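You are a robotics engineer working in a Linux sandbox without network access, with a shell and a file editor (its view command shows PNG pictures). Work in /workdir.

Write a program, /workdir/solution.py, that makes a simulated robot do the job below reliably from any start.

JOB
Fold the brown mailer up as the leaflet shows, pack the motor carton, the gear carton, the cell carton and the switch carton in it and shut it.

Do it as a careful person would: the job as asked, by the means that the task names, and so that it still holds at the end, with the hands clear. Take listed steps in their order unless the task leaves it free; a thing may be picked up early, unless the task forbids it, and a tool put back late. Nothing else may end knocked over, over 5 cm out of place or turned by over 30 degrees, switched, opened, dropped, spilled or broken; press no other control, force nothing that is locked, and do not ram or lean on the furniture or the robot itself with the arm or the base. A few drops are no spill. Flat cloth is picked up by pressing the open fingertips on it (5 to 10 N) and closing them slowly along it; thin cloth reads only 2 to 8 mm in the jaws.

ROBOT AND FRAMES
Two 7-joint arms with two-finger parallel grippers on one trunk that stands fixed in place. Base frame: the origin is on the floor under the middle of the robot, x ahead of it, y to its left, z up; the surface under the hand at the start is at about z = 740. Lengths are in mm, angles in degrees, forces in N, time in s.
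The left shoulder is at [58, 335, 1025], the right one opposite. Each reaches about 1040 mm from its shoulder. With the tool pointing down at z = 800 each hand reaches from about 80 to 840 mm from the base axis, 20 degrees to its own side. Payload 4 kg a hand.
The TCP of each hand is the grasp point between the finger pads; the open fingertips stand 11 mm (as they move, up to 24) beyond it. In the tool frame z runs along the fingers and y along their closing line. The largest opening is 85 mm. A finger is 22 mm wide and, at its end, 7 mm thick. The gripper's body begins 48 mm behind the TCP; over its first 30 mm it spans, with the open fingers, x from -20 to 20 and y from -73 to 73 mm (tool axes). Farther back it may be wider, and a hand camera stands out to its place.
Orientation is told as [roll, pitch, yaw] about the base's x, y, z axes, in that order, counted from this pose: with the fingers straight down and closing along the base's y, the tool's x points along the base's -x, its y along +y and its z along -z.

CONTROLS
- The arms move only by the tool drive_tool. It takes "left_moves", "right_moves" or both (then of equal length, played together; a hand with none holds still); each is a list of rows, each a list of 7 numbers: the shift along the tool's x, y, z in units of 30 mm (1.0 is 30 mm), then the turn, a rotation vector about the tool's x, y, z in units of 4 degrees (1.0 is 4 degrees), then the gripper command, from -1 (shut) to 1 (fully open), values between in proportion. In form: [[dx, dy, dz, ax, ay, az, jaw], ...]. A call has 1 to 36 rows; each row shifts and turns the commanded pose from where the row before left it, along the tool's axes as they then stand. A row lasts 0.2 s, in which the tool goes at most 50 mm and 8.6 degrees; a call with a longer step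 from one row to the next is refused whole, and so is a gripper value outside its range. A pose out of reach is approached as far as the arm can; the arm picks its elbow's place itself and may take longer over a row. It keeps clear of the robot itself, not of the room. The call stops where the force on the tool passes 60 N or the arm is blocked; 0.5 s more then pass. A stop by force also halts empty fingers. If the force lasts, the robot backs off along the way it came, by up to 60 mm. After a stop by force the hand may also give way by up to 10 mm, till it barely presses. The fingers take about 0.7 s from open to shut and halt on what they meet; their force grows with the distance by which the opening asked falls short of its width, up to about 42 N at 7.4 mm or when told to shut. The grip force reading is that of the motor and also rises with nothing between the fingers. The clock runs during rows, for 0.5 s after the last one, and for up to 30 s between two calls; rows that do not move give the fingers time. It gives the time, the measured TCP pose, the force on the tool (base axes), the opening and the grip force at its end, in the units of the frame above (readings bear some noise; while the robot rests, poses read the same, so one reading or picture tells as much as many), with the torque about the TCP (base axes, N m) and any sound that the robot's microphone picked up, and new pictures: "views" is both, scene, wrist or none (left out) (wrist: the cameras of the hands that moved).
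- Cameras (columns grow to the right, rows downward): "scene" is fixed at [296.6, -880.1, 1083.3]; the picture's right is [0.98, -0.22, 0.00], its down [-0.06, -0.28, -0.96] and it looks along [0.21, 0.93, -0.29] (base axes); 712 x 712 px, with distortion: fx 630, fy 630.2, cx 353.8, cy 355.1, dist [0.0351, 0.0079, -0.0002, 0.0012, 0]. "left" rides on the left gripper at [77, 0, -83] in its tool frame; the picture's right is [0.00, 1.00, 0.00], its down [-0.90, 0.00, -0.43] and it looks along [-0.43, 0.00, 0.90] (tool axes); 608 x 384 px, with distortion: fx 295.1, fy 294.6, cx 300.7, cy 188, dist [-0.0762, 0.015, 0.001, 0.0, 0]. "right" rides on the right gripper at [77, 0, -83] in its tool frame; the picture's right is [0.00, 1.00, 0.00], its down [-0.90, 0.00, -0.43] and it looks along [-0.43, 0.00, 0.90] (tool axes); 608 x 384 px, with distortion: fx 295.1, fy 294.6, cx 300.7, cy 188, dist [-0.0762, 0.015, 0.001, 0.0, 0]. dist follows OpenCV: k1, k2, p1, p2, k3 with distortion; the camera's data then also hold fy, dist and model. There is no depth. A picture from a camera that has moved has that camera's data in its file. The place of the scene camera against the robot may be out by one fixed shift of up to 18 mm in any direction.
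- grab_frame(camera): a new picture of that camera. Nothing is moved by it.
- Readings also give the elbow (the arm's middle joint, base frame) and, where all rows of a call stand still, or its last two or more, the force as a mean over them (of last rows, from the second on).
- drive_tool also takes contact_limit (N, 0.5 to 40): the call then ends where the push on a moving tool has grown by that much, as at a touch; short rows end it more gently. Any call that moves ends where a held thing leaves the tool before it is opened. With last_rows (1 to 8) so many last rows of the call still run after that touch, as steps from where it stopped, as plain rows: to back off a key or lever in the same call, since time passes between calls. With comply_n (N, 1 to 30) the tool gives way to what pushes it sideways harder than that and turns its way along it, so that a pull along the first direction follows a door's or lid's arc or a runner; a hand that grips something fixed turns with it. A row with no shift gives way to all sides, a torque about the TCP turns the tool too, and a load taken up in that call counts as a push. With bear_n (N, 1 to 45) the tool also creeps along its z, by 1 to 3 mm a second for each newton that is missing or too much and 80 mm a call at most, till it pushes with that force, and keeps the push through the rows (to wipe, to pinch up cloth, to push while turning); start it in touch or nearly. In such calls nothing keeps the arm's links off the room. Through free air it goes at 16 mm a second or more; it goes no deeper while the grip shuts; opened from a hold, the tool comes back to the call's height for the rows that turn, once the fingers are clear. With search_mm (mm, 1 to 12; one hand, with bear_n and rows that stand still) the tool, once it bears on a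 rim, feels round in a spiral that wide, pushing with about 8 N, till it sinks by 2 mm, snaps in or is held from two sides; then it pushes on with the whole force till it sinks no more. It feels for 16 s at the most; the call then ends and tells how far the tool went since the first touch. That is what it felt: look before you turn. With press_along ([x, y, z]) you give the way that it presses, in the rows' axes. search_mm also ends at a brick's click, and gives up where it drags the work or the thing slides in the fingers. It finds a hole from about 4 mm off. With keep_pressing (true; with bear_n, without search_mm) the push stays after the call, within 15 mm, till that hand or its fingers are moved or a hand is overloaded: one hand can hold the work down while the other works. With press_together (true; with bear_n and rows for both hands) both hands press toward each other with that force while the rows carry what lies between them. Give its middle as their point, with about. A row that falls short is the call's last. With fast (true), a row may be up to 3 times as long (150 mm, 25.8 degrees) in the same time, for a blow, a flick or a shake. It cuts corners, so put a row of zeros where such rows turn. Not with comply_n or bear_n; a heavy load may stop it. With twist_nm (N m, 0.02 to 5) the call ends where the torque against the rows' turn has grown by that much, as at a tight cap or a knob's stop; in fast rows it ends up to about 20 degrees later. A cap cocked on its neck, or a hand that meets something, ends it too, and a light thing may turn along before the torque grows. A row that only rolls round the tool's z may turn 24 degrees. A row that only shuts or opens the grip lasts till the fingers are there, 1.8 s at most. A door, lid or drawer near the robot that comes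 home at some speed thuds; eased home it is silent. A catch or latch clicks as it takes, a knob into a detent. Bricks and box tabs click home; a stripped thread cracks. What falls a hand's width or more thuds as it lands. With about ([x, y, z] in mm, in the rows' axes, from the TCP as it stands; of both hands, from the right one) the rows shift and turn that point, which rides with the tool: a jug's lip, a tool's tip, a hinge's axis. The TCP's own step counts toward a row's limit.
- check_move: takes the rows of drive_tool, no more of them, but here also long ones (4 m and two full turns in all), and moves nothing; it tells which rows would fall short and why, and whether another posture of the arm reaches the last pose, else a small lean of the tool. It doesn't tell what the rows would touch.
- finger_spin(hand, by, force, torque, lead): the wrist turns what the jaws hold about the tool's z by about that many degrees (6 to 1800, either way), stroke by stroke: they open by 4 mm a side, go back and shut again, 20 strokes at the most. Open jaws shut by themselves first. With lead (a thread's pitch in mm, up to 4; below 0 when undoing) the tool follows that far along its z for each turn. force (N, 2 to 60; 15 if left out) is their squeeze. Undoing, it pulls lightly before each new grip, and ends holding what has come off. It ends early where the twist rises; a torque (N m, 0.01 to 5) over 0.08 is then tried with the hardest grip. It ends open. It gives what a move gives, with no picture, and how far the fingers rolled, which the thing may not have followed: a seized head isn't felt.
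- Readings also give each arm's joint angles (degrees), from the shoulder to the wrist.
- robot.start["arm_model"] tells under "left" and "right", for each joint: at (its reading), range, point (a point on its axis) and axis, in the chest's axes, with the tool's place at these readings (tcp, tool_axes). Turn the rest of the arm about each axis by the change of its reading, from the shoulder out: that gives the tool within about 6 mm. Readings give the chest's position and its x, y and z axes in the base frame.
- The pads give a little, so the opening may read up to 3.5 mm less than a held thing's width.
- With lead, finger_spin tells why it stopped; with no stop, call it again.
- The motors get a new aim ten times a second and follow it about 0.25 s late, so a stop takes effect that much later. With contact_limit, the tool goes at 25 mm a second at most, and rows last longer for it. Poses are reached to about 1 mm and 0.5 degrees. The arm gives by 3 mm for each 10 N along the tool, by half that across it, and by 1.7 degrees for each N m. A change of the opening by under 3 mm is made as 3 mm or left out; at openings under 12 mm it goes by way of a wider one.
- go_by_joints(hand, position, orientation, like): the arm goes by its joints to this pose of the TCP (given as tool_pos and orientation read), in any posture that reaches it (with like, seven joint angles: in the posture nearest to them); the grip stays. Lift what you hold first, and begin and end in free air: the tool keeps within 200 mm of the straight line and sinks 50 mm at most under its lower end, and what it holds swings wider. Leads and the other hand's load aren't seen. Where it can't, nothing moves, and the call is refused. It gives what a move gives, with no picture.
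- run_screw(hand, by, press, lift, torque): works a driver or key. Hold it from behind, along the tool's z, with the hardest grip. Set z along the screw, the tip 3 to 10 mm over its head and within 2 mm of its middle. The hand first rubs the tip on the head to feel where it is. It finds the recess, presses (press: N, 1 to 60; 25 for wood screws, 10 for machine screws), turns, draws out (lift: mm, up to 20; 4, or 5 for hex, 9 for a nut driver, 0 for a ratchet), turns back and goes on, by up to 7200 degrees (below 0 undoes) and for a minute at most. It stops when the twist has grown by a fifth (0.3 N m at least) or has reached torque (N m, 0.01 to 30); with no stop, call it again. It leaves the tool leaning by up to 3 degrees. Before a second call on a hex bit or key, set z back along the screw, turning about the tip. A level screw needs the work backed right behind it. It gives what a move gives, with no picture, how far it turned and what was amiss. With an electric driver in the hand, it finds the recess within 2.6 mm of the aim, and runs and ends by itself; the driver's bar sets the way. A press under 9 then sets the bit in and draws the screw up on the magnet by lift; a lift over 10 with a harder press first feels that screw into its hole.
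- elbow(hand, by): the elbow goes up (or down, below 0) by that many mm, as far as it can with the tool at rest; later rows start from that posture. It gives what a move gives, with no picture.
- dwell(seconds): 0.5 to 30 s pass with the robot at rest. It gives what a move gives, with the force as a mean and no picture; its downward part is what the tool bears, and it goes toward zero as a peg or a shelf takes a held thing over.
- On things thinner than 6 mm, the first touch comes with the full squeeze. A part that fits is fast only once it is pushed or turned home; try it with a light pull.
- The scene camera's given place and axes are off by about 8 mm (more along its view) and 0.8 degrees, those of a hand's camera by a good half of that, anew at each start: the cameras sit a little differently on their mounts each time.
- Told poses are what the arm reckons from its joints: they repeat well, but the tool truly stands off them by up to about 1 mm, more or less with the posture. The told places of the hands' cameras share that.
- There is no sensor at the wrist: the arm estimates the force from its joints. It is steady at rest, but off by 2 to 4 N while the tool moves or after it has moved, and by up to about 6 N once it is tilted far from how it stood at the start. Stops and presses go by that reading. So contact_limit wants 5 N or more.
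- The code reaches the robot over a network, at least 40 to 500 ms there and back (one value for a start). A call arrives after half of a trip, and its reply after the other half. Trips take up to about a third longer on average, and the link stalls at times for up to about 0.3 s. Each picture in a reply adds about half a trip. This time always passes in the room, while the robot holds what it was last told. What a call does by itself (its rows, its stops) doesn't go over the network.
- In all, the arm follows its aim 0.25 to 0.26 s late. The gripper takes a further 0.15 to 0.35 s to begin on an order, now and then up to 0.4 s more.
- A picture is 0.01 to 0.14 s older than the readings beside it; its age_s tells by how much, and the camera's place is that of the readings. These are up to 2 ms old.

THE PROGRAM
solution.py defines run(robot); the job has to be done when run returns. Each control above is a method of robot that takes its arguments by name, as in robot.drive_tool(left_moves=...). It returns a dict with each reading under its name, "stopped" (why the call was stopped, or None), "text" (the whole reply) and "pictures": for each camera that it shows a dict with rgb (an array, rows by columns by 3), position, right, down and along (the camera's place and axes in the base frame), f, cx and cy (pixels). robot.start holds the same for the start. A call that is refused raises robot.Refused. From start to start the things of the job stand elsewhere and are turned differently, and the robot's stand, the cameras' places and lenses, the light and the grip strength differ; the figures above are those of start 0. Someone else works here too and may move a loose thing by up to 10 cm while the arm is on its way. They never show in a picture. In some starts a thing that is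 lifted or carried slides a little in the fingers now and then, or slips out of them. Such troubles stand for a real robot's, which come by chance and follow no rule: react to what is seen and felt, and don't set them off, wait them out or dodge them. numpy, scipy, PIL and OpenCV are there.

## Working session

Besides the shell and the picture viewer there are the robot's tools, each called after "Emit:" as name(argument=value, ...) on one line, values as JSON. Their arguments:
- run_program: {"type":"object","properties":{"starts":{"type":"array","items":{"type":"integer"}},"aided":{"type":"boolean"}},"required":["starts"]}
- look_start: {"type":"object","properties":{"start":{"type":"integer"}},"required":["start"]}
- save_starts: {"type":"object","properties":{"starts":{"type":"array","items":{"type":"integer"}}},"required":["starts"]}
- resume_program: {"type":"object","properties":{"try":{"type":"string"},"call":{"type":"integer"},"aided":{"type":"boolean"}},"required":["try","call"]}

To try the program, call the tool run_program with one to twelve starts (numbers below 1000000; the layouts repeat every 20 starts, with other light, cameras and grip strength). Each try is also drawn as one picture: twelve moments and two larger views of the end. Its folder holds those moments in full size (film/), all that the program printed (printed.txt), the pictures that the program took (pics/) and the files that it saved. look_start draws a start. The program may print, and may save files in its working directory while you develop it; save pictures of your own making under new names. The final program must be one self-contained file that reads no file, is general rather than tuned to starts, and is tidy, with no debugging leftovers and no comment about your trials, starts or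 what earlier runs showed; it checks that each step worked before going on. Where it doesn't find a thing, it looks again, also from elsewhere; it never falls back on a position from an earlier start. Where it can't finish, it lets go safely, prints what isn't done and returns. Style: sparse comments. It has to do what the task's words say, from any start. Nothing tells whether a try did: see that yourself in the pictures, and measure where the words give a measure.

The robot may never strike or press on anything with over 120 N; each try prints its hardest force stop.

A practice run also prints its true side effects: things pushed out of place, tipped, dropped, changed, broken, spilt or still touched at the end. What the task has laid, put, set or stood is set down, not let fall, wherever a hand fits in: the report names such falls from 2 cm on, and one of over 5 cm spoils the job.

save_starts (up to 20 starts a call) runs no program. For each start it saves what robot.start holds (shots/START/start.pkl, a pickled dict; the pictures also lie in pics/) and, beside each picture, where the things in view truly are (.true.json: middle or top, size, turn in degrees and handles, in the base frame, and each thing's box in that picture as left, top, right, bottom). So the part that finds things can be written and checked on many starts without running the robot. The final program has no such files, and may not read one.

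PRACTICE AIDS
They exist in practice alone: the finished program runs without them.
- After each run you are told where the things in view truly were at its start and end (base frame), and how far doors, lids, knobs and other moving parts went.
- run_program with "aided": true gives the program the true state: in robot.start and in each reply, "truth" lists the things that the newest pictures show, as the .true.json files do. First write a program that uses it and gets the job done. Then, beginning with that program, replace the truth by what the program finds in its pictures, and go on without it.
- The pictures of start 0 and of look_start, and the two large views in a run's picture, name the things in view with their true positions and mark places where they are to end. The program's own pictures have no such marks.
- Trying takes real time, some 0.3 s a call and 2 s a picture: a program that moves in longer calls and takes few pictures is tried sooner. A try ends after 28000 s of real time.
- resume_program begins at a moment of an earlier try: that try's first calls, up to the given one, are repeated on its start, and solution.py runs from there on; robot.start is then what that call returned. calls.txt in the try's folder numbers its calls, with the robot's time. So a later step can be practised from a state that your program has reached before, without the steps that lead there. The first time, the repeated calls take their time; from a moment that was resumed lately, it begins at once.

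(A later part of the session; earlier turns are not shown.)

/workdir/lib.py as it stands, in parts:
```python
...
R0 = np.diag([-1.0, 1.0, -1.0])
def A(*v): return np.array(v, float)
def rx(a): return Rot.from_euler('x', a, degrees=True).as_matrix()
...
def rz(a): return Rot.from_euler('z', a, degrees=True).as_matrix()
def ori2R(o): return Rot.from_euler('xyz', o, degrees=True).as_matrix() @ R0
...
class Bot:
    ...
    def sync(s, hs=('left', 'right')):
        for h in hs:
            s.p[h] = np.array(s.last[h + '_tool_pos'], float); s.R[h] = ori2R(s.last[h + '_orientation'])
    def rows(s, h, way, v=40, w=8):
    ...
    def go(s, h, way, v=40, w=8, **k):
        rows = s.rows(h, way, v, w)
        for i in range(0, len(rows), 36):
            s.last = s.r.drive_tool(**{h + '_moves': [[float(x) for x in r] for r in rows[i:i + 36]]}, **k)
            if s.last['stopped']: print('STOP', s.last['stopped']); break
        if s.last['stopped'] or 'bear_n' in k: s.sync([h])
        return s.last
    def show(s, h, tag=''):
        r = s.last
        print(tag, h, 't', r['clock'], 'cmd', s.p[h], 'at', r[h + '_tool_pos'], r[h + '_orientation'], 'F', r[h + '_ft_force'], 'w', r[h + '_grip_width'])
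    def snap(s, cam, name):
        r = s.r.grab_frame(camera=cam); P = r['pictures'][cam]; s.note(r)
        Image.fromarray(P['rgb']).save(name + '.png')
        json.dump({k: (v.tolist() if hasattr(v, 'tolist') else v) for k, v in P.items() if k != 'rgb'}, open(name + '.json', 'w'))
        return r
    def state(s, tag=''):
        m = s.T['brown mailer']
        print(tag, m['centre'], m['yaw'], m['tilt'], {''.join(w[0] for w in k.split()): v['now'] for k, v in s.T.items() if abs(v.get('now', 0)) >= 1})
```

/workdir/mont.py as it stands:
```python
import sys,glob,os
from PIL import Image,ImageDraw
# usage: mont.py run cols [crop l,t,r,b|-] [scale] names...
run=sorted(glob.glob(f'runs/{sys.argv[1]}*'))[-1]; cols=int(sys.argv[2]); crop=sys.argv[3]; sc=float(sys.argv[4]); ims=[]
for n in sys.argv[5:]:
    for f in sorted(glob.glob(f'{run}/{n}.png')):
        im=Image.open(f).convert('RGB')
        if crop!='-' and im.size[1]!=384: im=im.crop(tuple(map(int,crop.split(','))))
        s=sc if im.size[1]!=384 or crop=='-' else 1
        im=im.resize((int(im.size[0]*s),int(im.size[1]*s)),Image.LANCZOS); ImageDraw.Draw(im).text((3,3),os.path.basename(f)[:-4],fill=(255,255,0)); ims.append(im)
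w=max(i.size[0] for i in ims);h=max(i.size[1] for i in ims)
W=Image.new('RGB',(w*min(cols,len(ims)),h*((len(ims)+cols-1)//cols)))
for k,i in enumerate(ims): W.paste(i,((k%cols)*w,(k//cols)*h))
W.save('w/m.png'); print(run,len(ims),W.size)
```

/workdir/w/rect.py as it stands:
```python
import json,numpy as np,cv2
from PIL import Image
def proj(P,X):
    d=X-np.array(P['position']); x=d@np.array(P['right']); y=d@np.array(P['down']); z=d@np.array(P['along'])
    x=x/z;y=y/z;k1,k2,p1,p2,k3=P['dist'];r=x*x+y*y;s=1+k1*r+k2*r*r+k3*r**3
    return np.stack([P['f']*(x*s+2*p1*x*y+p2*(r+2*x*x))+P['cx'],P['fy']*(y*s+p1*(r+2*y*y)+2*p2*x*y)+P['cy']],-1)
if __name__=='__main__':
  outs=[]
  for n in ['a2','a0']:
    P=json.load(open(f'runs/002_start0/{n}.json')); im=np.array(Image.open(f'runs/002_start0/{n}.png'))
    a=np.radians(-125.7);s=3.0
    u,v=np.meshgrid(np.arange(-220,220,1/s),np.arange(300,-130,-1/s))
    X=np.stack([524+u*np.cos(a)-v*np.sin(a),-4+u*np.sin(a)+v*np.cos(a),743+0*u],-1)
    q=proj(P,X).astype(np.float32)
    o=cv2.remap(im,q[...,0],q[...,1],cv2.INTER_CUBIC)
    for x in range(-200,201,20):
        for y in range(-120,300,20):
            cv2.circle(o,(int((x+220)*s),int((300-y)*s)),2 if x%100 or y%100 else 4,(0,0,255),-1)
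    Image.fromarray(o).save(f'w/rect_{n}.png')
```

Emit:
run_program(starts=[14], aided=true)

```text
start 14: the program ran to its end; ended at 53 s after 32 calls; force stops 0; side effects: kit mailer is still touched; picture: runs/003_start14/film.png
truly, at the start (base frame, mm): brown mailer middle [558.0, -33.0, 741.0], turned -95.0 degrees; motor carton middle [634.0, 253.0, 755.0], turned -105.0 degrees; brown mailer inside top [562.0, -33.0, 743.0], turned -95.0 degrees; gear carton middle [632.0, -413.0, 754.0], turned -84.0 degrees; cell carton middle [544.0, -423.0, 753.0], turned -88.0 degrees; switch carton middle [720.0, 237.0, 753.0], turned -101.0 degrees; brown mailer left inner wall middle [573.0, 148.0, 741.0], turned to 0.0 degrees (shut 90.0, open 0.0); brown mailer left wall top middle [571.0, 116.0, 741.0], turned to 0.0 degrees (shut 90.0, open 0.0); brown mailer left front ear middle [483.0, 84.0, 741.0], turned to -0.0 degrees (shut 90.0, open 0.0); brown mailer left outer wall middle [568.0, 84.0, 741.0], turned to -0.0 degrees (shut 90.0, open 0.0); brown mailer right inner wall middle [543.0, -214.0, 741.0], turned to 0.0 degrees (shut 90.0, open 0.0); brown mailer right wall top middle [545.0, -182.0, 741.0], turned to 0.0 degrees (shut 90.0, open 0.0); brown mailer left back ear middle [651.0, 70.0, 741.0], turned to 0.0 degrees (shut 90.0, open 0.0); brown mailer right front ear middle [465.0, -135.0, 741.0], turned to -0.0 degrees (shut 90.0, open 0.0); brown mailer right outer wall middle [548.0, -150.0, 741.0], turned to -0.0 degrees (shut 90.0, open 0.0); white kit tray middle [677.0, 245.0, 745.0], turned -101.0 degrees
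truly, at the end (base frame, mm): brown mailer middle [561.0, -33.0, 741.0], turned -94.0 degrees; motor carton middle [634.0, 253.0, 755.0], turned -105.0 degrees; brown mailer inside top [565.0, -33.0, 743.0], turned -94.0 degrees; gear carton middle [632.0, -413.0, 754.0], turned -84.0 degrees; cell carton middle [544.0, -423.0, 753.0], turned -88.0 degrees; switch carton middle [720.0, 237.0, 753.0], turned -101.0 degrees; brown mailer left outer wall middle [569.0, 84.0, 742.0], turned to 0.0 degrees (shut 90.0, open 0.0); brown mailer front wall middle [476.0, -27.0, 742.0], turned to 0.6 degrees (shut 90.0, open 0.0); brown mailer left wall top middle [571.0, 117.0, 742.0], turned to -0.0 degrees (shut 90.0, open 0.0); brown mailer right front ear middle [470.0, -137.0, 742.0], turned to 0.0 degrees (shut 90.0, open 0.0); brown mailer left front ear middle [484.0, 82.0, 742.0], turned to 0.0 degrees (shut 90.0, open 0.0); brown mailer left back ear middle [652.0, 71.0, 742.0], turned to 0.0 degrees (shut 90.0, open 0.0); brown mailer back wall middle [647.0, -39.0, 741.0], turned to 0.0 degrees (shut 90.0, open 0.0); brown mailer left inner wall middle [573.0, 148.0, 742.0], turned to -0.0 degrees (shut 90.0, open 0.0); brown mailer right outer wall middle [553.0, -150.0, 741.0], turned to -0.0 degrees (shut 90.0, open 0.0); brown mailer right wall top middle [551.0, -183.0, 741.0], turned to -0.0 degrees (shut 90.0, open 0.0)
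truly, parts that move: brown mailer left inner wall turns from 90 (shut) to 0 (open) degrees: 0 at the start, 0 to 0 on the way, -0 at the end; brown mailer left wall top turns from 90 (shut) to 0 (open) degrees: 0 at the start, 0 to 0 on the way, -0 at the end; brown mailer left front ear turns from 90 (shut) to 0 (open) degrees: -0 at the start, -0 to -0 on the way, 0 at the end; brown mailer left outer wall turns from 90 (shut) to 0 (open) degrees: -0 at the start, -0 to -0 on the way, 0 at the end; brown mailer right inner wall turns from 90 (shut) to 0 (open) degrees: 0 at the start, 0 to 0 on the way, 0 at the end; brown mailer right wall top turns from 90 (shut) to 0 (open) degrees: 0 at the start, 0 to 0 on the way, -0 at the end; brown mailer left back ear turns from 90 (shut) to 0 (open) degrees: 0 at the start, 0 to 0 on the way, 0 at the end; brown mailer right front ear turns from 90 (shut) to 0 (open) degrees: -0 at the start, -0 to -0 on the way, 0 at the end
gles: [-8.2, 63.4, -45.1, 85.9, 17.0, 35.2, 157.3]
left_elbow: [429.0, 390.0, 1216.9]
right_
still left t 25.0 cmd [563.4  28.7 765.7] at [563.4, 28.7, 765.7] [-30.0, 0.1, -5.0] F [0.2, -0.4, 1.8] w 0.0
down3 left t 26.3 cmd [563.4  28.7 762.7] at [563.4, 28.7, 765.2] [-30.1, 0.0, -5.0] F [-0.6, 0.2, 5.5] w 0.0
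still left t 27.6 cmd [563.4  28.7 762.7] at [563.4, 28.7, 765.2] [-30.1, 0.0, -5.0] F [-0.7, 0.2, 5.5] w 0.0
 right t 29.4 cmd [422.6 -66.3 772. ] at [422.3, -66.6, 771.2] [-0.5, 0.1, -4.7] F [-0.8, -1.3, -0.2] w 0.0
 left t 29.4 cmd [563.4  28.7 762.7] at [563.4, 28.7, 765.2] [-30.1, 0.0, -5.0] F [-0.7, 0.3, 5.5] w 0.0
STOP stopped in row 12 (right hand): the force on the tool changed by as much as was asked; the commanded pose now lies on the row's line, as far along as the tool got
touch right t 32.4 cmd [422.7 -66.8 763.8] at [422.7, -66.8, 763.8] [-0.4, 0.0, -4.8] F [0.7, 1.0, -0.4] w 0.0
still right t 33.7 cmd [422.7 -66.8 763.8] at [422.8, -66.8, 763.8] [-0.4, 0.0, -4.8] F [1.0, 1.2, -0.6] w 0.0
-128 right t 35.1 cmd [426.6 -66.7 764.3] at [427.0, -66.8, 763.9] [0.1, 0.1, -5.3] F [-0.5, 0.9, -1.0] w 0.0
-126 right t 36.4 cmd [428.6 -66.8 764.3] at [428.7, -67.6, 763.9] [0.1, 0.1, -5.3] F [-0.5, 0.8, -1.2] w 0.0
-125 right t 37.7 cmd [429.6 -66.9 764.3] at [429.8, -67.7, 763.8] [0.1, 0.2, -5.3] F [-1.5, 0.8, -1.2] w 0.0
-124 right t 39.1 cmd [430.5 -67.  764.3] at [430.6, -67.5, 764.0] [0.1, 0.1, -5.3] F [-1.5, 0.4, -1.5] w 0.0
-123 right t 40.4 cmd [431.5 -67.1 764.3] at [431.5, -67.5, 764.1] [0.1, 0.2, -5.3] F [-2.1, 0.4, -2.1] w 0.0
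-122 right t 41.7 cmd [432.5 -67.2 764.3] at [432.2, -67.5, 764.3] [0.1, 0.2, -5.3] F [-1.6, -0.4, -2.2] w 0.0
10 right t 43.1 cmd [433.4 -67.3 772.8] at [433.0, -67.2, 773.0] [0.1, 0.1, -5.3] F [0.7, 0.4, -2.0] w 0.0
 [561.0, -33.0, 741.0] -94.0 0 {}
20 right t 45.0 cmd [435.8 -67.5 780.9] at [436.1, -68.3, 780.9] [0.1, 0.1, -5.3] F [-0.6, -0.4, -3.4] w 0.0
 [561.0, -33.0, 741.0] -94.0 0 {}
35 right t 47.3 cmd [442.4 -68.1 792.1] at [442.6, -68.9, 792.0] [0.1, 0.1, -5.3] F [1.0, 0.2, -2.0] w 0.0
 [561.0, -33.0, 741.0] -94.0 0 {}
50 right t 49.6 cmd [451.9 -68.9 801. ] at [452.3, -69.3, 801.5] [0.1, 0.1, -5.3] F [-1.1, 0.7, -2.4] w 0.0
 [561.0, -33.0, 741.0] -94.0 0 {}
70 right t 52.3 cmd [468.3 -70.3 808.5] at [468.0, -70.5, 808.6] [0.1, 0.2, -5.3] F [0.3, 0.8, -0.7] w 0.0
 [561.0, -33.0, 741.0] -94.0 0 {}
 left t 52.3 cmd [563.4  28.7 762.7] at [563.4, 28.7, 765.7] [-30.0, 0.1, -5.0] F [0.0, -0.4, 0.9] w 0.0
```

```bash
cd /workdir; python3 mont.py 003 3 200,280,604,535 1.5 'g?' 's*'
```

```text
runs/003_start14 8 (1824, 1152)
```

View /workdir/w/m.png

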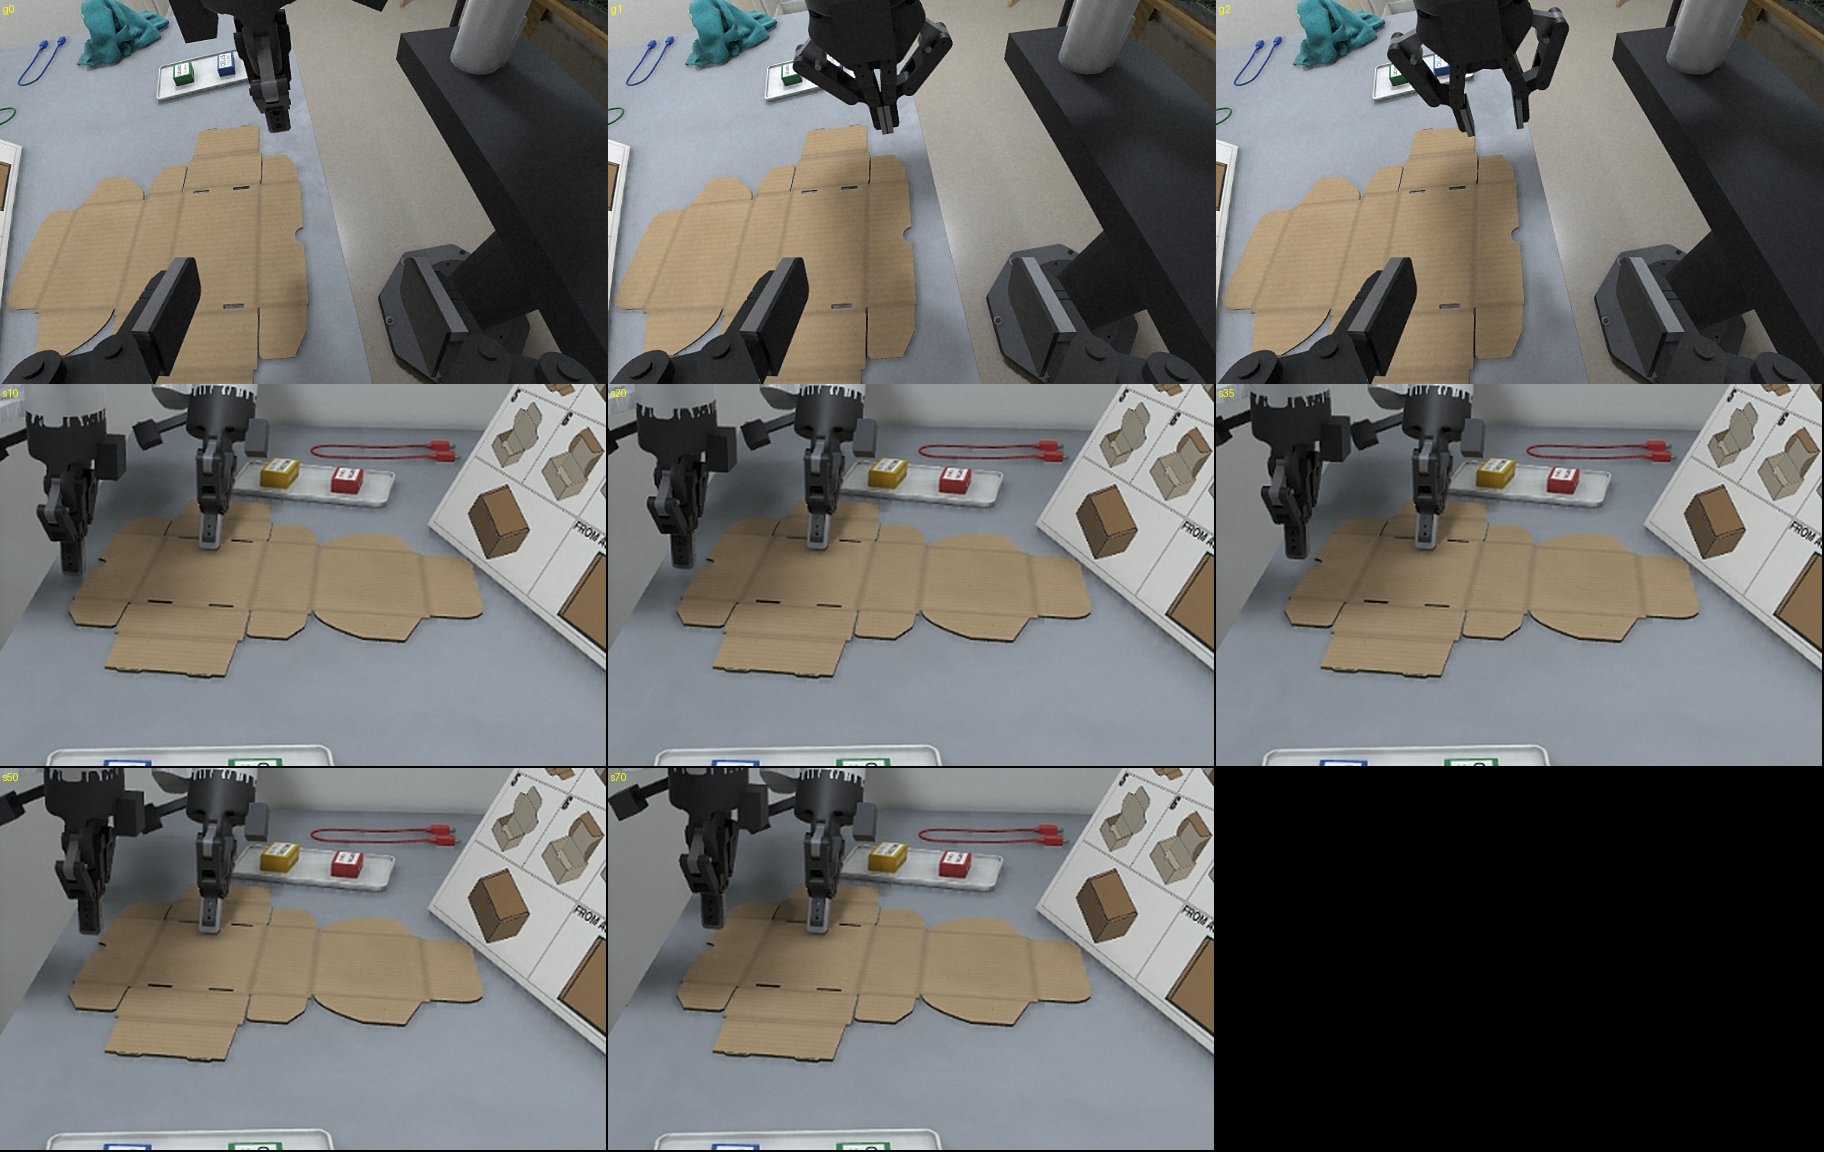

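```bash
cd /workdir; head -c 900 runs/003_start14/printed.txt; python3 - <<'EOF'
import json,numpy as np,cv2,sys
sys.path.insert(0,'w')
from rect import proj
from PIL import Image
outs=[]
for n in ['g0','g1','g2']:
    P=json.load(open(f'runs/003_start14/{n}.json')); im=np.array(Image.open(f'runs/003_start14/{n}.png'))
    s=3.0
    u,v=np.meshgrid(np.arange(100,-100,-1/s),np.arange(130,-40,-1/s))
    X=np.stack([450+u,-80+0*u,900+v],-1)
    q=proj(P,X).astype(np.float32)
    o=cv2.remap(im,q[...,0],q[...,1],cv2.INTER_CUBIC); o=(255*(o/255.)**0.6).astype(np.uint8)
    for x in range(-100,101,10):
        for y in range(-40,130,10):
            cv2.circle(o,(int((100-x)*s),int((130-y)*s)),1 if x%50 or y%50 else 3,(255,0,0),-1)
    outs.append(o)
Image.fromarray(np.hstack(outs)).save('w/m.png')
EOF
```

```text
STOP stopped in row 14 (left hand): the arm was blocked (upper arm on something outside); the commanded pose is now the measured one
 left t 21.1 cmd [563.4  28.8 774.8] at [563.0, 28.7, 775.0] [-30.0, 0.1, -5.0] F [0.3, 0.6, 0.1] w 0.0
STOP stopped in row 9 (left hand): the force on the tool changed by as much as was asked; the commanded pose now lies on the row's line, as far along as the tool got
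touch left t 23.6 cmd [563.4  28.7 765.7] at [563.4, 28.7, 765.7] [-30.0, 0.1, -5.0] F [0.2, -0.2, 2.0] w 0.0
clock: 23.6
left_tool_pos: [563.4, 28.7, 765.7]
left_orientation: [-30.0, 0.1, -5.0]
left_ft_force: [0.2, -0.2, 2.0]
left_torque: [0.28, -0.1, -0.03]
left_grip_width: 0.0
left_finger_force: 29.4
left_joint angles: [-8.2, 63.4, -45.1, 85.9, 17.0, 35.2, 157.3]
left_elbow: [429.0, 390.0, 1216.9]
right_
still left t 25.0 cmd [563.4  28.7 765.7] at [563.4, 28.7, 765.7] [-30.0, 0.1, -5.0] F
```

View /workdir/w/m.png

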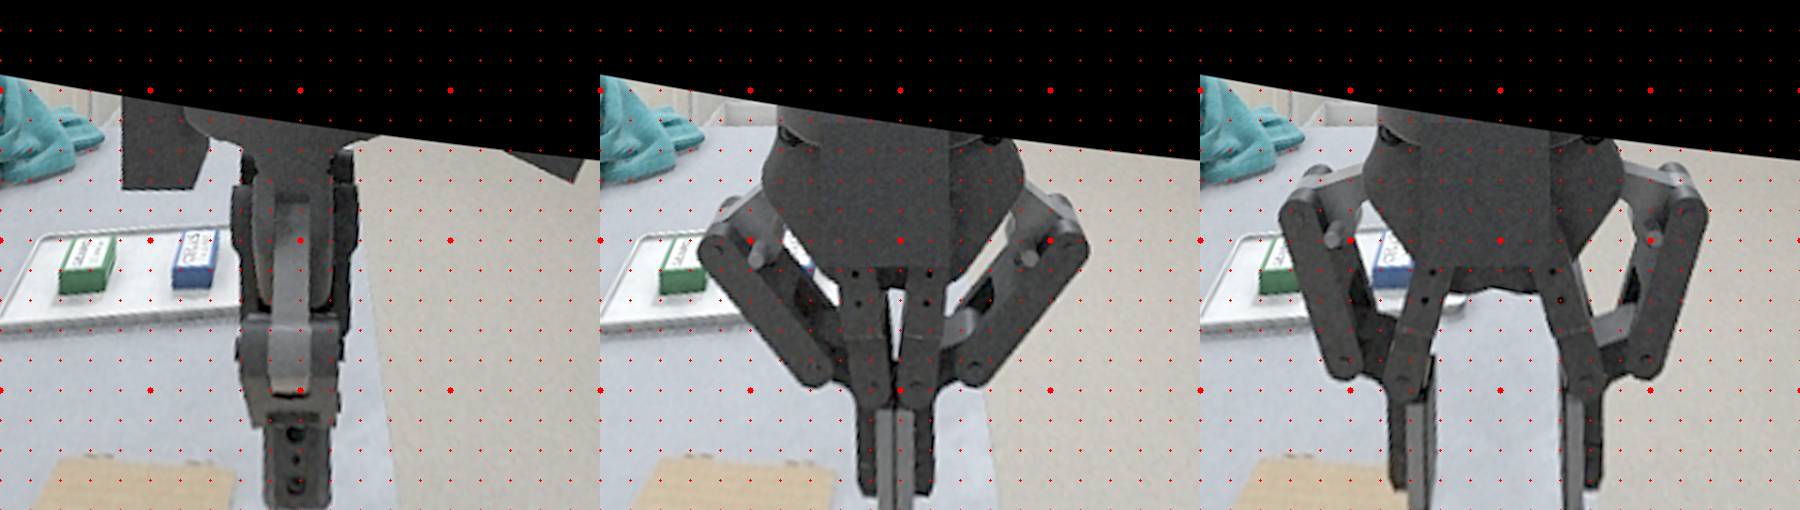

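```bash
cd /workdir; python3 - <<'EOF'
s=open('lib.py').read()
s=s.replace("""        rows = s.rows(h, way, v, w)
        for i in range(0, len(rows), 36):
            s.last = s.r.drive_tool(**{h + '_moves': [[float(x) for x in r] for r in rows[i:i + 36]]}, **k)
            if s.last['stopped']: print('STOP', s.last['stopped']); break
        if s.last['stopped'] or 'bear_n' in k: s.sync([h])
""","""        rows = s.rows(h, way, v, w)
        for i in range(0, len(rows), 36):
            s.last = s.r.drive_tool(**{h + '_moves': [[float(x) for x in r] for r in rows[i:i + 36]]}, **k)
            if s.last['stopped']: print('STOP', s.last['stopped'][:90]); break
        if s.last['stopped'] or 'bear_n' in k: s.sync([h])
""")
open('lib.py','w').write(s)
EOF
cat lib.py > solution.py; cat >> solution.py <<'EOF'
import time
def run(robot):
    t0 = time.time()
    b = Bot(robot)
    m = b.T['brown mailer']; C = A(*m['centre'][:2], 740); M = rz(m['yaw']); Y = rz(m['yaw'] + 90)
    W = lambda u, v, z: C + M @ A(u, v, z)
    RL = Y @ ori2R([-30, 0, 0]); RR = Y @ ori2R([0, 0, 0])
    b.go('left', [(W(-50, 0, 80) - 24 * RL[:, 2], RL, 0), (W(-50, 0, 10) - 24 * RL[:, 2], RL, 0)]); b.show('left')
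    b.go('right', [(W(45, -132, 60 + 24), RR, 0), (W(45, -132, 8 + 24), RR, 0)]); b.show('right')
    r = b.go('right', [(W(45, -132, -5 + 24), RR, 0)], v=2, contact_limit=5); b.show('right', 'touch')
    z = b.p['right'][2] - 740 + 0.5
    r = b.go('left', [(None, None, None)] * 4, bear_n=20, keep_pressing=True, press_along=list(RL.T @ A(0, 0, -1))); b.show('left', 'press'); print(r['text'][:200])
    for v in [-126, -124, -123, -122]:
        b.go('right', [(W(45, v, z), RR, 0)] + [(None, None, None)] * 2); b.show('right', v)
    b.show('left')
    for a in [10, 25, 50, 70]:
        t = np.radians(a)
        b.go('right', [(W(45, -56.5 - 11 - 54.5 * np.cos(t), z + 54.5 * np.sin(t) - a / 7), RR, 0)], v=3); b.show('right', a)
        b.snap('right', 's%d' % a); b.state()
    b.show('left')
    for v in [-69, -55, -45, -30]:
        b.go('right', [(W(55, v, z + 36), RR, 0)], v=8); b.show('right', v)
        b.snap('right', 't%d' % -v); b.state()
        b.go('right', [(W(55, -115, z + 36), RR, 0)], v=15)
        b.snap('right', 'u%d' % -v); b.state('   released')
    robot.dwell(seconds=10); b.snap('right', 'v'); b.state('   10 s')
    print(time.time() - t0)
EOF
```

```text
(no output)
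```

Emit:
run_program(starts=[14], aided=true)

```text
start 14: the program ran to its end; ended at 53 s after 34 calls; force stops 0; side effects: kit mailer is still touched; picture: runs/004_start14/film.png
truly, at the start (base frame, mm): brown mailer middle [558.0, -33.0, 741.0], turned -95.0 degrees; motor carton middle [634.0, 253.0, 755.0], turned -105.0 degrees; brown mailer inside top [562.0, -33.0, 743.0], turned -95.0 degrees; gear carton middle [632.0, -413.0, 754.0], turned -84.0 degrees; cell carton middle [544.0, -423.0, 753.0], turned -88.0 degrees; switch carton middle [720.0, 237.0, 753.0], turned -101.0 degrees; brown mailer left inner wall middle [573.0, 148.0, 741.0], turned to 0.0 degrees (shut 90.0, open 0.0); brown mailer left wall top middle [571.0, 116.0, 741.0], turned to 0.0 degrees (shut 90.0, open 0.0); brown mailer left front ear middle [483.0, 84.0, 741.0], turned to -0.0 degrees (shut 90.0, open 0.0); brown mailer left outer wall middle [568.0, 84.0, 741.0], turned to -0.0 degrees (shut 90.0, open 0.0); brown mailer right inner wall middle [543.0, -214.0, 741.0], turned to 0.0 degrees (shut 90.0, open 0.0); brown mailer right wall top middle [545.0, -182.0, 741.0], turned to 0.0 degrees (shut 90.0, open 0.0); brown mailer left back ear middle [651.0, 70.0, 741.0], turned to 0.0 degrees (shut 90.0, open 0.0); brown mailer right front ear middle [465.0, -135.0, 741.0], turned to -0.0 degrees (shut 90.0, open 0.0); brown mailer right outer wall middle [548.0, -150.0, 741.0], turned to -0.0 degrees (shut 90.0, open 0.0); white kit tray middle [677.0, 245.0, 745.0], turned -101.0 degrees
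truly, at the end (base frame, mm): brown mailer middle [560.0, -34.0, 741.0], turned -94.0 degrees; motor carton middle [634.0, 253.0, 755.0], turned -105.0 degrees; brown mailer inside top [564.0, -34.0, 743.0], turned -94.0 degrees; gear carton middle [632.0, -413.0, 754.0], turned -84.0 degrees; cell carton middle [544.0, -423.0, 753.0], turned -88.0 degrees; switch carton middle [720.0, 237.0, 753.0], turned -101.0 degrees; brown mailer left outer wall middle [569.0, 83.0, 742.0], turned to 0.0 degrees (shut 90.0, open 0.0); brown mailer front wall middle [475.0, -28.0, 742.0], turned to 0.8 degrees (shut 90.0, open 0.0); brown mailer right front ear middle [468.0, -137.0, 742.0], turned to 0.0 degrees (shut 90.0, open 0.0); brown mailer left wall top middle [572.0, 115.0, 742.0], turned to -0.0 degrees (shut 90.0, open 0.0); brown mailer left back ear middle [653.0, 69.0, 742.0], turned to 0.0 degrees (shut 90.0, open 0.0); brown mailer left front ear middle [485.0, 82.0, 742.0], turned to 0.0 degrees (shut 90.0, open 0.0); brown mailer back wall middle [646.0, -41.0, 741.0], turned to 0.0 degrees (shut 90.0, open 0.0); brown mailer left inner wall middle [574.0, 147.0, 742.0], turned to -0.0 degrees (shut 90.0, open 0.0); brown mailer right outer wall middle [551.0, -151.0, 742.0], turned to 0.1 degrees (shut 90.0, open 0.0); brown mailer right wall top middle [549.0, -184.0, 742.0], turned to -0.0 degrees (shut 90.0, open 0.0)
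truly, parts that move: brown mailer left inner wall turns from 90 (shut) to 0 (open) degrees: 0 at the start, 0 to 0 on the way, -0 at the end; brown mailer left wall top turns from 90 (shut) to 0 (open) degrees: 0 at the start, 0 to 0 on the way, -0 at the end; brown mailer left front ear turns from 90 (shut) to 0 (open) degrees: -0 at the start, -0 to -0 on the way, 0 at the end; brown mailer left outer wall turns from 90 (shut) to 0 (open) degrees: -0 at the start, -0 to -0 on the way, 0 at the end; brown mailer right inner wall turns from 90 (shut) to 0 (open) degrees: 0 at the start, 0 to 0 on the way, 0 at the end; brown mailer right wall top turns from 90 (shut) to 0 (open) degrees: 0 at the start, 0 to 0 on the way, -0 at the end; brown mailer left back ear turns from 90 (shut) to 0 (open) degrees: 0 at the start, 0 to 0 on the way, 0 at the end; brown mailer right front ear turns from 90 (shut) to 0 (open) degrees: -0 at the start, -0 to -0 on the way, 0 at the end
e tool changed by as much as was asked; the 
touch right t 6.9 cmd [422.6 -66.2 763.5] at [422.6, -66.2, 763.5] [0.1, 0.1, -4.8] F [0.1, -0.9, 0.4] w 0.0
press left t 8.4 cmd [563.8  28.3 764.3] at [563.8, 28.3, 764.3] [-30.4, -0.4, -5.0] F [-3.6, 5.5, 17.9] w 0.0
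clock: 8.4
left_tool_pos: [563.8, 28.3, 764.3]
left_orientation: [-30.4, -0.4, -5.0]
left_ft_force: [-3.6, 5.5, 17.9]
left_mean force: [-2.06, 3.87, 10.73]
left_still pressing with: 20
left_torque: [-
-126 right t 9.8 cmd [428.6 -66.8 764. ] at [428.1, -67.4, 764.6] [0.1, 0.1, -5.3] F [-2.1, 1.0, -1.2] w 0.0
-124 right t 11.1 cmd [430.5 -67.  764. ] at [429.4, -67.1, 764.9] [0.1, 0.1, -5.2] F [-2.4, -0.3, -1.0] w 0.0
-123 right t 12.4 cmd [431.5 -67.1 764. ] at [430.0, -67.6, 764.7] [0.1, 0.2, -5.2] F [-4.3, 0.4, 0.1] w 0.0
-122 right t 13.8 cmd [432.5 -67.2 764. ] at [430.4, -67.7, 764.8] [0.0, 0.2, -5.2] F [-4.5, -0.6, -0.6] w 0.0
 left t 13.8 cmd [563.8  28.3 764.3] at [564.7, 28.3, 764.1] [-30.5, -0.5, -4.9] F [-3.2, 5.0, 19.4] w 0.0
10 right t 15.1 cmd [433.4 -67.3 772. ] at [434.2, -67.7, 772.6] [0.1, 0.1, -5.3] F [-1.1, -0.3, -1.9] w 0.0
 [560.0, -34.0, 741.0] -94.0 0 {}
25 right t 17.3 cmd [437.6 -67.6 783.5] at [437.5, -67.9, 784.5] [0.1, 0.0, -5.3] F [-1.1, 0.5, -1.8] w 0.0
 [560.0, -34.0, 741.0] -94.0 0 {}
50 right t 19.9 cmd [451.9 -68.9 798.6] at [452.5, -69.8, 799.5] [0.1, 0.0, -5.3] F [0.3, 0.5, -1.2] w 0.0
 [560.0, -34.0, 741.0] -94.0 0 {}
70 right t 22.2 cmd [468.3 -70.3 805.2] at [468.1, -71.5, 805.7] [0.1, 0.1, -5.3] F [-1.3, 0.1, -1.6] w 0.0
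 [560.0, -34.0, 741.0] -94.0 0 {}
 left t 22.2 cmd [563.8  28.3 764.3] at [565.2, 27.9, 764.1] [-30.5, -0.5, -5.0] F [-1.9, 4.6, 19.0] w 0.0
-69 right t 24.0 cmd [484.5 -81.8 800. ] at [484.9, -82.7, 800.2] [0.1, 0.1, -5.3] F [-0.5, 0.6, -1.6] w 0.0
 [560.0, -34.0, 741.0] -94.0 0 {}
   released [560.0, -34.0, 741.0] -94.0 0 {}
-55 right t 28.8 cmd [498.4 -83.  800. ] at [498.4, -83.5, 800.9] [0.1, 0.1, -5.3] F [-0.4, -1.7, -0.2] w 0.0
 [560.0, -34.0, 741.0] -94.0 0 {}
   released [560.0, -34.0, 741.0] -94.0 0 {}
-45 right t 33.9 cmd [508.4 -83.9 800. ] at [508.6, -84.1, 801.1] [0.1, 0.0, -5.2] F [0.8, -0.4, -2.8] w 0.0
 [560.0, -34.0, 741.0] -94.0 0 {}
   released [560.0, -34.0, 741.0] -94.0 0 {}
-30 right t 39.5 cmd [523.3 -85.2 800. ] at [522.6, -85.7, 800.8] [0.0, 0.0, -5.3] F [0.1, -1.8, 0.1] w 0.0
 [560.0, -34.0, 741.0] -94.0 0 {}
   released [560.0, -34.0, 741.0] -94.0 0 {}
   10 s [560.0, -34.0, 741.0] -94.0 0 {}
100.12777042388916
```

```bash
cd /workdir; head -c 1500 runs/004*/printed.txt; python3 mont.py 004 4 - 0.7 's??' 't*' 'u*'
```

```text
 left t 2.2 cmd [563.4  28.8 770.8] at [563.4, 28.1, 771.1] [-30.2, -0.1, -5.0] F [0.8, 0.1, -0.2] w 0.0
 right t 5.0 cmd [422.6 -66.3 772. ] at [422.1, -65.9, 771.7] [0.0, 0.2, -4.7] F [0.4, 0.6, -2.0] w 0.0
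STOP stopped in row 6 (right hand): the force on the tool changed by as much as was asked; the 
touch right t 6.9 cmd [422.6 -66.2 763.5] at [422.6, -66.2, 763.5] [0.1, 0.1, -4.8] F [0.1, -0.9, 0.4] w 0.0
press left t 8.4 cmd [563.8  28.3 764.3] at [563.8, 28.3, 764.3] [-30.4, -0.4, -5.0] F [-3.6, 5.5, 17.9] w 0.0
clock: 8.4
left_tool_pos: [563.8, 28.3, 764.3]
left_orientation: [-30.4, -0.4, -5.0]
left_ft_force: [-3.6, 5.5, 17.9]
left_mean force: [-2.06, 3.87, 10.73]
left_still pressing with: 20
left_torque: [-
-126 right t 9.8 cmd [428.6 -66.8 764. ] at [428.1, -67.4, 764.6] [0.1, 0.1, -5.3] F [-2.1, 1.0, -1.2] w 0.0
-124 right t 11.1 cmd [430.5 -67.  764. ] at [429.4, -67.1, 764.9] [0.1, 0.1, -5.2] F [-2.4, -0.3, -1.0] w 0.0
-123 right t 12.4 cmd [431.5 -67.1 764. ] at [430.0, -67.6, 764.7] [0.1, 0.2, -5.2] F [-4.3, 0.4, 0.1] w 0.0
-122 right t 13.8 cmd [432.5 -67.2 764. ] at [430.4, -67.7, 764.8] [0.0, 0.2, -5.2] F [-4.5, -0.6, -0.6] w 0.0
 left t 13.8 cmd [563.8  28.3 764.3] at [564.7, 28.3, 764.1] [-30.5, -0.5, -4.9] F [-3.2, 5.0, 19.4] w 0.0
10 right t 15.1 cmd [433.4 -67.3 772. ] at [434.2, -67.7, 772.6] [0.1, 0.1, -5.3] F [-1.1, -0.3, -1.9] w 0.0
 [560.0, -34.0, 741.0] -94.0 0 {}
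25 right t 17.3 cmd [437.6 -67.6 783.5] at [437.5, -67.9, 784.5] [0.1, 0.0, -5.3] F runs/004_start14 12 (1700, 804)
```

View /workdir/w/m.png

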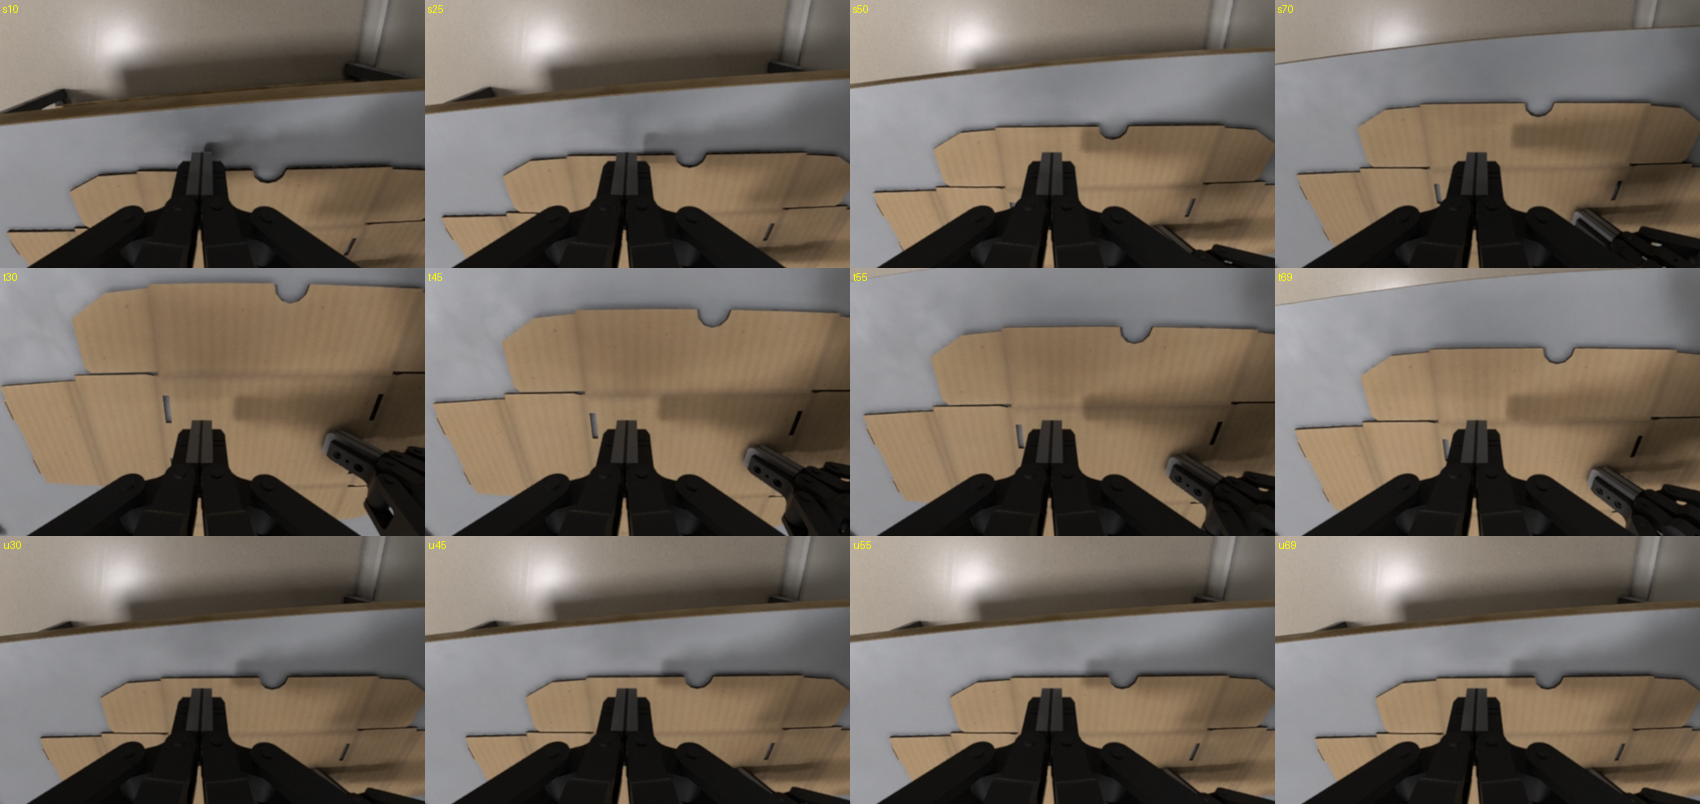

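```bash
cd /workdir; cat lib.py > solution.py; cat >> solution.py <<'EOF'
import time
def run(robot):
    t0 = time.time()
    b = Bot(robot)
    m = b.T['brown mailer']; C = A(*m['centre'][:2], 740); M = rz(m['yaw']); Y = rz(m['yaw'] + 90)
    W = lambda u, v, z: C + M @ A(u, v, z)
    RL = Y @ rx(-30) @ rz(90) @ R0; RR = Y @ ori2R([0, 0, 0])
    b.go('left', [(W(-55, 0, 80) - 16 * RL[:, 2], RL, 70), (W(-55, 0, 12) - 16 * RL[:, 2], RL, 70)]); b.show('left')
    b.go('right', [(W(45, -130, 60 + 24), RR, 0), (W(45, -130, 6 + 24), RR, 0)]); b.show('right')
    r = b.go('right', [(W(45, -130, -5 + 24), RR, 0)], v=2, contact_limit=5); b.show('right', 'touch')
    z = b.p['right'][2] - 740 + 0.2
    r = b.go('left', [(None, None, None)] * 4, bear_n=25, keep_pressing=True, press_along=list(RL.T @ A(0, 0, -1))); b.show('left', 'press')
    b.go('right', [(W(45, -126, z), RR, 0)]); b.show('right')
    b.go('right', [(None, None, None)] * 3, bear_n=9, keep_pressing=True, press_along=list(RR.T @ M @ A(0, 1, 0))); b.show('right', 'push')
    p0 = b.p['right'].copy()
    b.go('right', [(p0 + M @ A(0, 56 * (1 - np.cos(t)), 56 * np.sin(t)), None, None) for t in np.radians([2, 4, 6, 9, 12, 15, 18, 21, 24, 27, 30])], bear_n=9, keep_pressing=True, press_along=list(RR.T @ M @ A(0, 1, 0))); b.show('right', 'up')
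    b.show('left')
    b.snap('right', 's30'); b.state()
    if b.T['front wall']['now'] < 10: return
    for a in [50, 70]:
        t = np.radians(a)
        b.go('right', [(W(45, -56.5 - 11 - 55.5 * np.cos(t), z + 54.5 * np.sin(t) - a / 6), RR, 0)], v=4); b.show('right', a)
        b.snap('right', 's%d' % a); b.state()
    b.show('left')
    for v in [-69, -55, -45, -30]:
        b.go('right', [(W(55, v, z + 36), RR, 0)], v=12); b.show('right', v)
        b.snap('right', 't%d' % -v); b.state()
        b.go('right', [(W(55, -115, z + 36), RR, 0)], v=25)
        b.snap('right', 'u%d' % -v); b.state('   released')
    robot.dwell(seconds=10); b.snap('right', 'v'); b.state('   10 s')
    print(time.time() - t0)
EOF
```

```text
(no output)
```

Emit:
run_program(starts=[14], aided=true)

```text
start 14: the program ran to its end; ended at 16 s after 8 calls; force stops 0; side effects: kit mailer is still touched; picture: runs/005_start14/film.png
truly, at the start (base frame, mm): brown mailer middle [558.0, -33.0, 741.0], turned -95.0 degrees; motor carton middle [634.0, 253.0, 755.0], turned -105.0 degrees; brown mailer inside top [562.0, -33.0, 743.0], turned -95.0 degrees; gear carton middle [632.0, -413.0, 754.0], turned -84.0 degrees; cell carton middle [544.0, -423.0, 753.0], turned -88.0 degrees; switch carton middle [720.0, 237.0, 753.0], turned -101.0 degrees; brown mailer left inner wall middle [573.0, 148.0, 741.0], turned to 0.0 degrees (shut 90.0, open 0.0); brown mailer left wall top middle [571.0, 116.0, 741.0], turned to 0.0 degrees (shut 90.0, open 0.0); brown mailer left front ear middle [483.0, 84.0, 741.0], turned to -0.0 degrees (shut 90.0, open 0.0); brown mailer left outer wall middle [568.0, 84.0, 741.0], turned to -0.0 degrees (shut 90.0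, open 0.0); brown mailer right inner wall middle [543.0, -214.0, 741.0], turned to 0.0 degrees (shut 90.0, open 0.0); brown mailer right wall top middle [545.0, -182.0, 741.0], turned to 0.0 degrees (shut 90.0, open 0.0); brown mailer left back ear middle [651.0, 70.0, 741.0], turned to 0.0 degrees (shut 90.0, open 0.0); brown mailer right front ear middle [465.0, -135.0, 741.0], turned to -0.0 degrees (shut 90.0, open 0.0); brown mailer right outer wall middle [548.0, -150.0, 741.0], turned to -0.0 degrees (shut 90.0, open 0.0); white kit tray middle [677.0, 245.0, 745.0], turned -101.0 degrees
truly, at the end (base frame, mm): brown mailer middle [561.0, -33.0, 741.0], turned -94.0 degrees; motor carton middle [634.0, 253.0, 755.0], turned -105.0 degrees; brown mailer inside top [565.0, -33.0, 743.0], turned -94.0 degrees; gear carton middle [632.0, -413.0, 754.0], turned -84.0 degrees; cell carton middle [544.0, -423.0, 753.0], turned -88.0 degrees; switch carton middle [720.0, 237.0, 753.0], turned -101.0 degrees; brown mailer left outer wall middle [569.0, 84.0, 742.0], turned to 0.1 degrees (shut 90.0, open 0.0); brown mailer front wall middle [476.0, -28.0, 742.0], turned to 0.2 degrees (shut 90.0, open 0.0); brown mailer right front ear middle [470.0, -137.0, 742.0], turned to 0.0 degrees (shut 90.0, open 0.0); brown mailer left wall top middle [571.0, 116.0, 742.0], turned to -0.0 degrees (shut 90.0, open 0.0); brown mailer left back ear middle [652.0, 71.0, 742.0], turned to 0.0 degrees (shut 90.0, open 0.0); brown mailer left front ear middle [484.0, 82.0, 742.0], turned to 0.0 degrees (shut 90.0, open 0.0); brown mailer back wall middle [647.0, -38.0, 742.0], turned to 0.0 degrees (shut 90.0, open 0.0); brown mailer left inner wall middle [573.0, 148.0, 742.0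], turned to -0.0 degrees (shut 90.0, open 0.0); brown mailer right outer wall middle [554.0, -150.0, 742.0], turned to 0.1 degrees (shut 90.0, open 0.0); brown mailer right wall top middle [552.0, -183.0, 742.0], turned to -0.0 degrees (shut 90.0, open 0.0)
truly, parts that move: brown mailer left inner wall turns from 90 (shut) to 0 (open) degrees: 0 at the start, 0 to 0 on the way, -0 at the end; brown mailer left wall top turns from 90 (shut) to 0 (open) degrees: 0 at the start, 0 to 0 on the way, -0 at the end; brown mailer left front ear turns from 90 (shut) to 0 (open) degrees: -0 at the start, -0 to -0 on the way, 0 at the end; brown mailer left outer wall turns from 90 (shut) to 0 (open) degrees: -0 at the start, -0 to 0.1 on the way, 0.1 at the end; brown mailer right inner wall turns from 90 (shut) to 0 (open) degrees: 0 at the start, 0 to 0 on the way, 0 at the end; brown mailer right wall top turns from 90 (shut) to 0 (open) degrees: 0 at the start, 0 to 0 on the way, -0 at the end; brown mailer left back ear turns from 90 (shut) to 0 (open) degrees: 0 at the start, 0 to 0 on the way, 0 at the end; brown mailer right front ear turns from 90 (shut) to 0 (open) degrees: -0 at the start, -0 to -0 on the way, 0 at the end
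 left t 3.5 cmd [563.5  29.8 765.9] at [563.7, 29.2, 765.8] [-0.1, 29.9, 84.9] F [3.2, -0.1, -0.2] w 70.3
 right t 6.2 cmd [424.6 -66.5 770. ] at [424.9, -66.2, 769.5] [-0.2, 0.2, -5.0] F [0.7, -1.5, -1.8] w 0.0
STOP stopped in row 6 (right hand): the force on the tool changed by as much as was asked; the 
touch right t 8.1 cmd [424.8 -66.8 763.7] at [424.8, -66.8, 763.7] [-0.2, 0.2, -5.1] F [0.5, -1.5, 0.0] w 0.0
press left t 9.6 cmd [564.7  29.  761.1] at [564.7, 29.0, 761.1] [0.2, 29.9, 84.8] F [-3.7, 4.0, 23.0] w 72.8
 right t 11.1 cmd [428.6 -66.8 763.9] at [427.8, -66.5, 764.3] [-0.1, -0.3, -5.1] F [0.0, -1.3, -0.9] w 0.0
push right t 12.4 cmd [432.1 -67.8 763.9] at [432.1, -67.8, 763.9] [0.2, 0.3, -4.8] F [-9.3, -2.6, -0.7] w 0.0
up right t 15.3 cmd [456.5 -68.9 792.6] at [456.5, -68.9, 792.6] [0.4, -0.1, -4.9] F [-1.6, -0.2, -1.8] w 0.0
 left t 15.3 cmd [564.7  29.  761.1] at [566.6, 28.4, 761.1] [0.3, 29.8, 85.5] F [-3.2, 3.2, 24.2] w 72.8
 [561.0, -33.0, 741.0] -94.0 0 {}
```

```bash
cd /workdir; head -c 900 runs/005*/printed.txt; python3 mont.py 005 4 - 0.7 's??' 't*' 'u*'
```

```text
 left t 3.5 cmd [563.5  29.8 765.9] at [563.7, 29.2, 765.8] [-0.1, 29.9, 84.9] F [3.2, -0.1, -0.2] w 70.3
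 right t 6.2 cmd [424.6 -66.5 770. ] at [424.9, -66.2, 769.5] [-0.2, 0.2, -5.0] F [0.7, -1.5, -1.8] w 0.0
STOP stopped in row 6 (right hand): the force on the tool changed by as much as was asked; the 
touch right t 8.1 cmd [424.8 -66.8 763.7] at [424.8, -66.8, 763.7] [-0.2, 0.2, -5.1] F [0.5, -1.5, 0.0] w 0.0
press left t 9.6 cmd [564.7  29.  761.1] at [564.7, 29.0, 761.1] [0.2, 29.9, 84.8] F [-3.7, 4.0, 23.0] w 72.8
 right t 11.1 cmd [428.6 -66.8 763.9] at [427.8, -66.5, 764.3] [-0.1, -0.3, -5.1] F [0.0, -1.3, -0.9] w 0.0
push right t 12.4 cmd [432.1 -67.8 763.9] at [432.1, -67.8, 763.9] [0.2, 0.3, -4.8] F [-9.3, -2.6, -0.7] w 0.0
up right t 15.3 cmd [456.5 -68.9 792.6] at [456.5, -68.9, 792.6] [0.4, -0.1, -4.9] F [-1.6, -0.2, -1.8] w 0.0
 left t 15.3 cmd [564.7  29.  761.1] at [56runs/005_start14 1 (425, 268)
```

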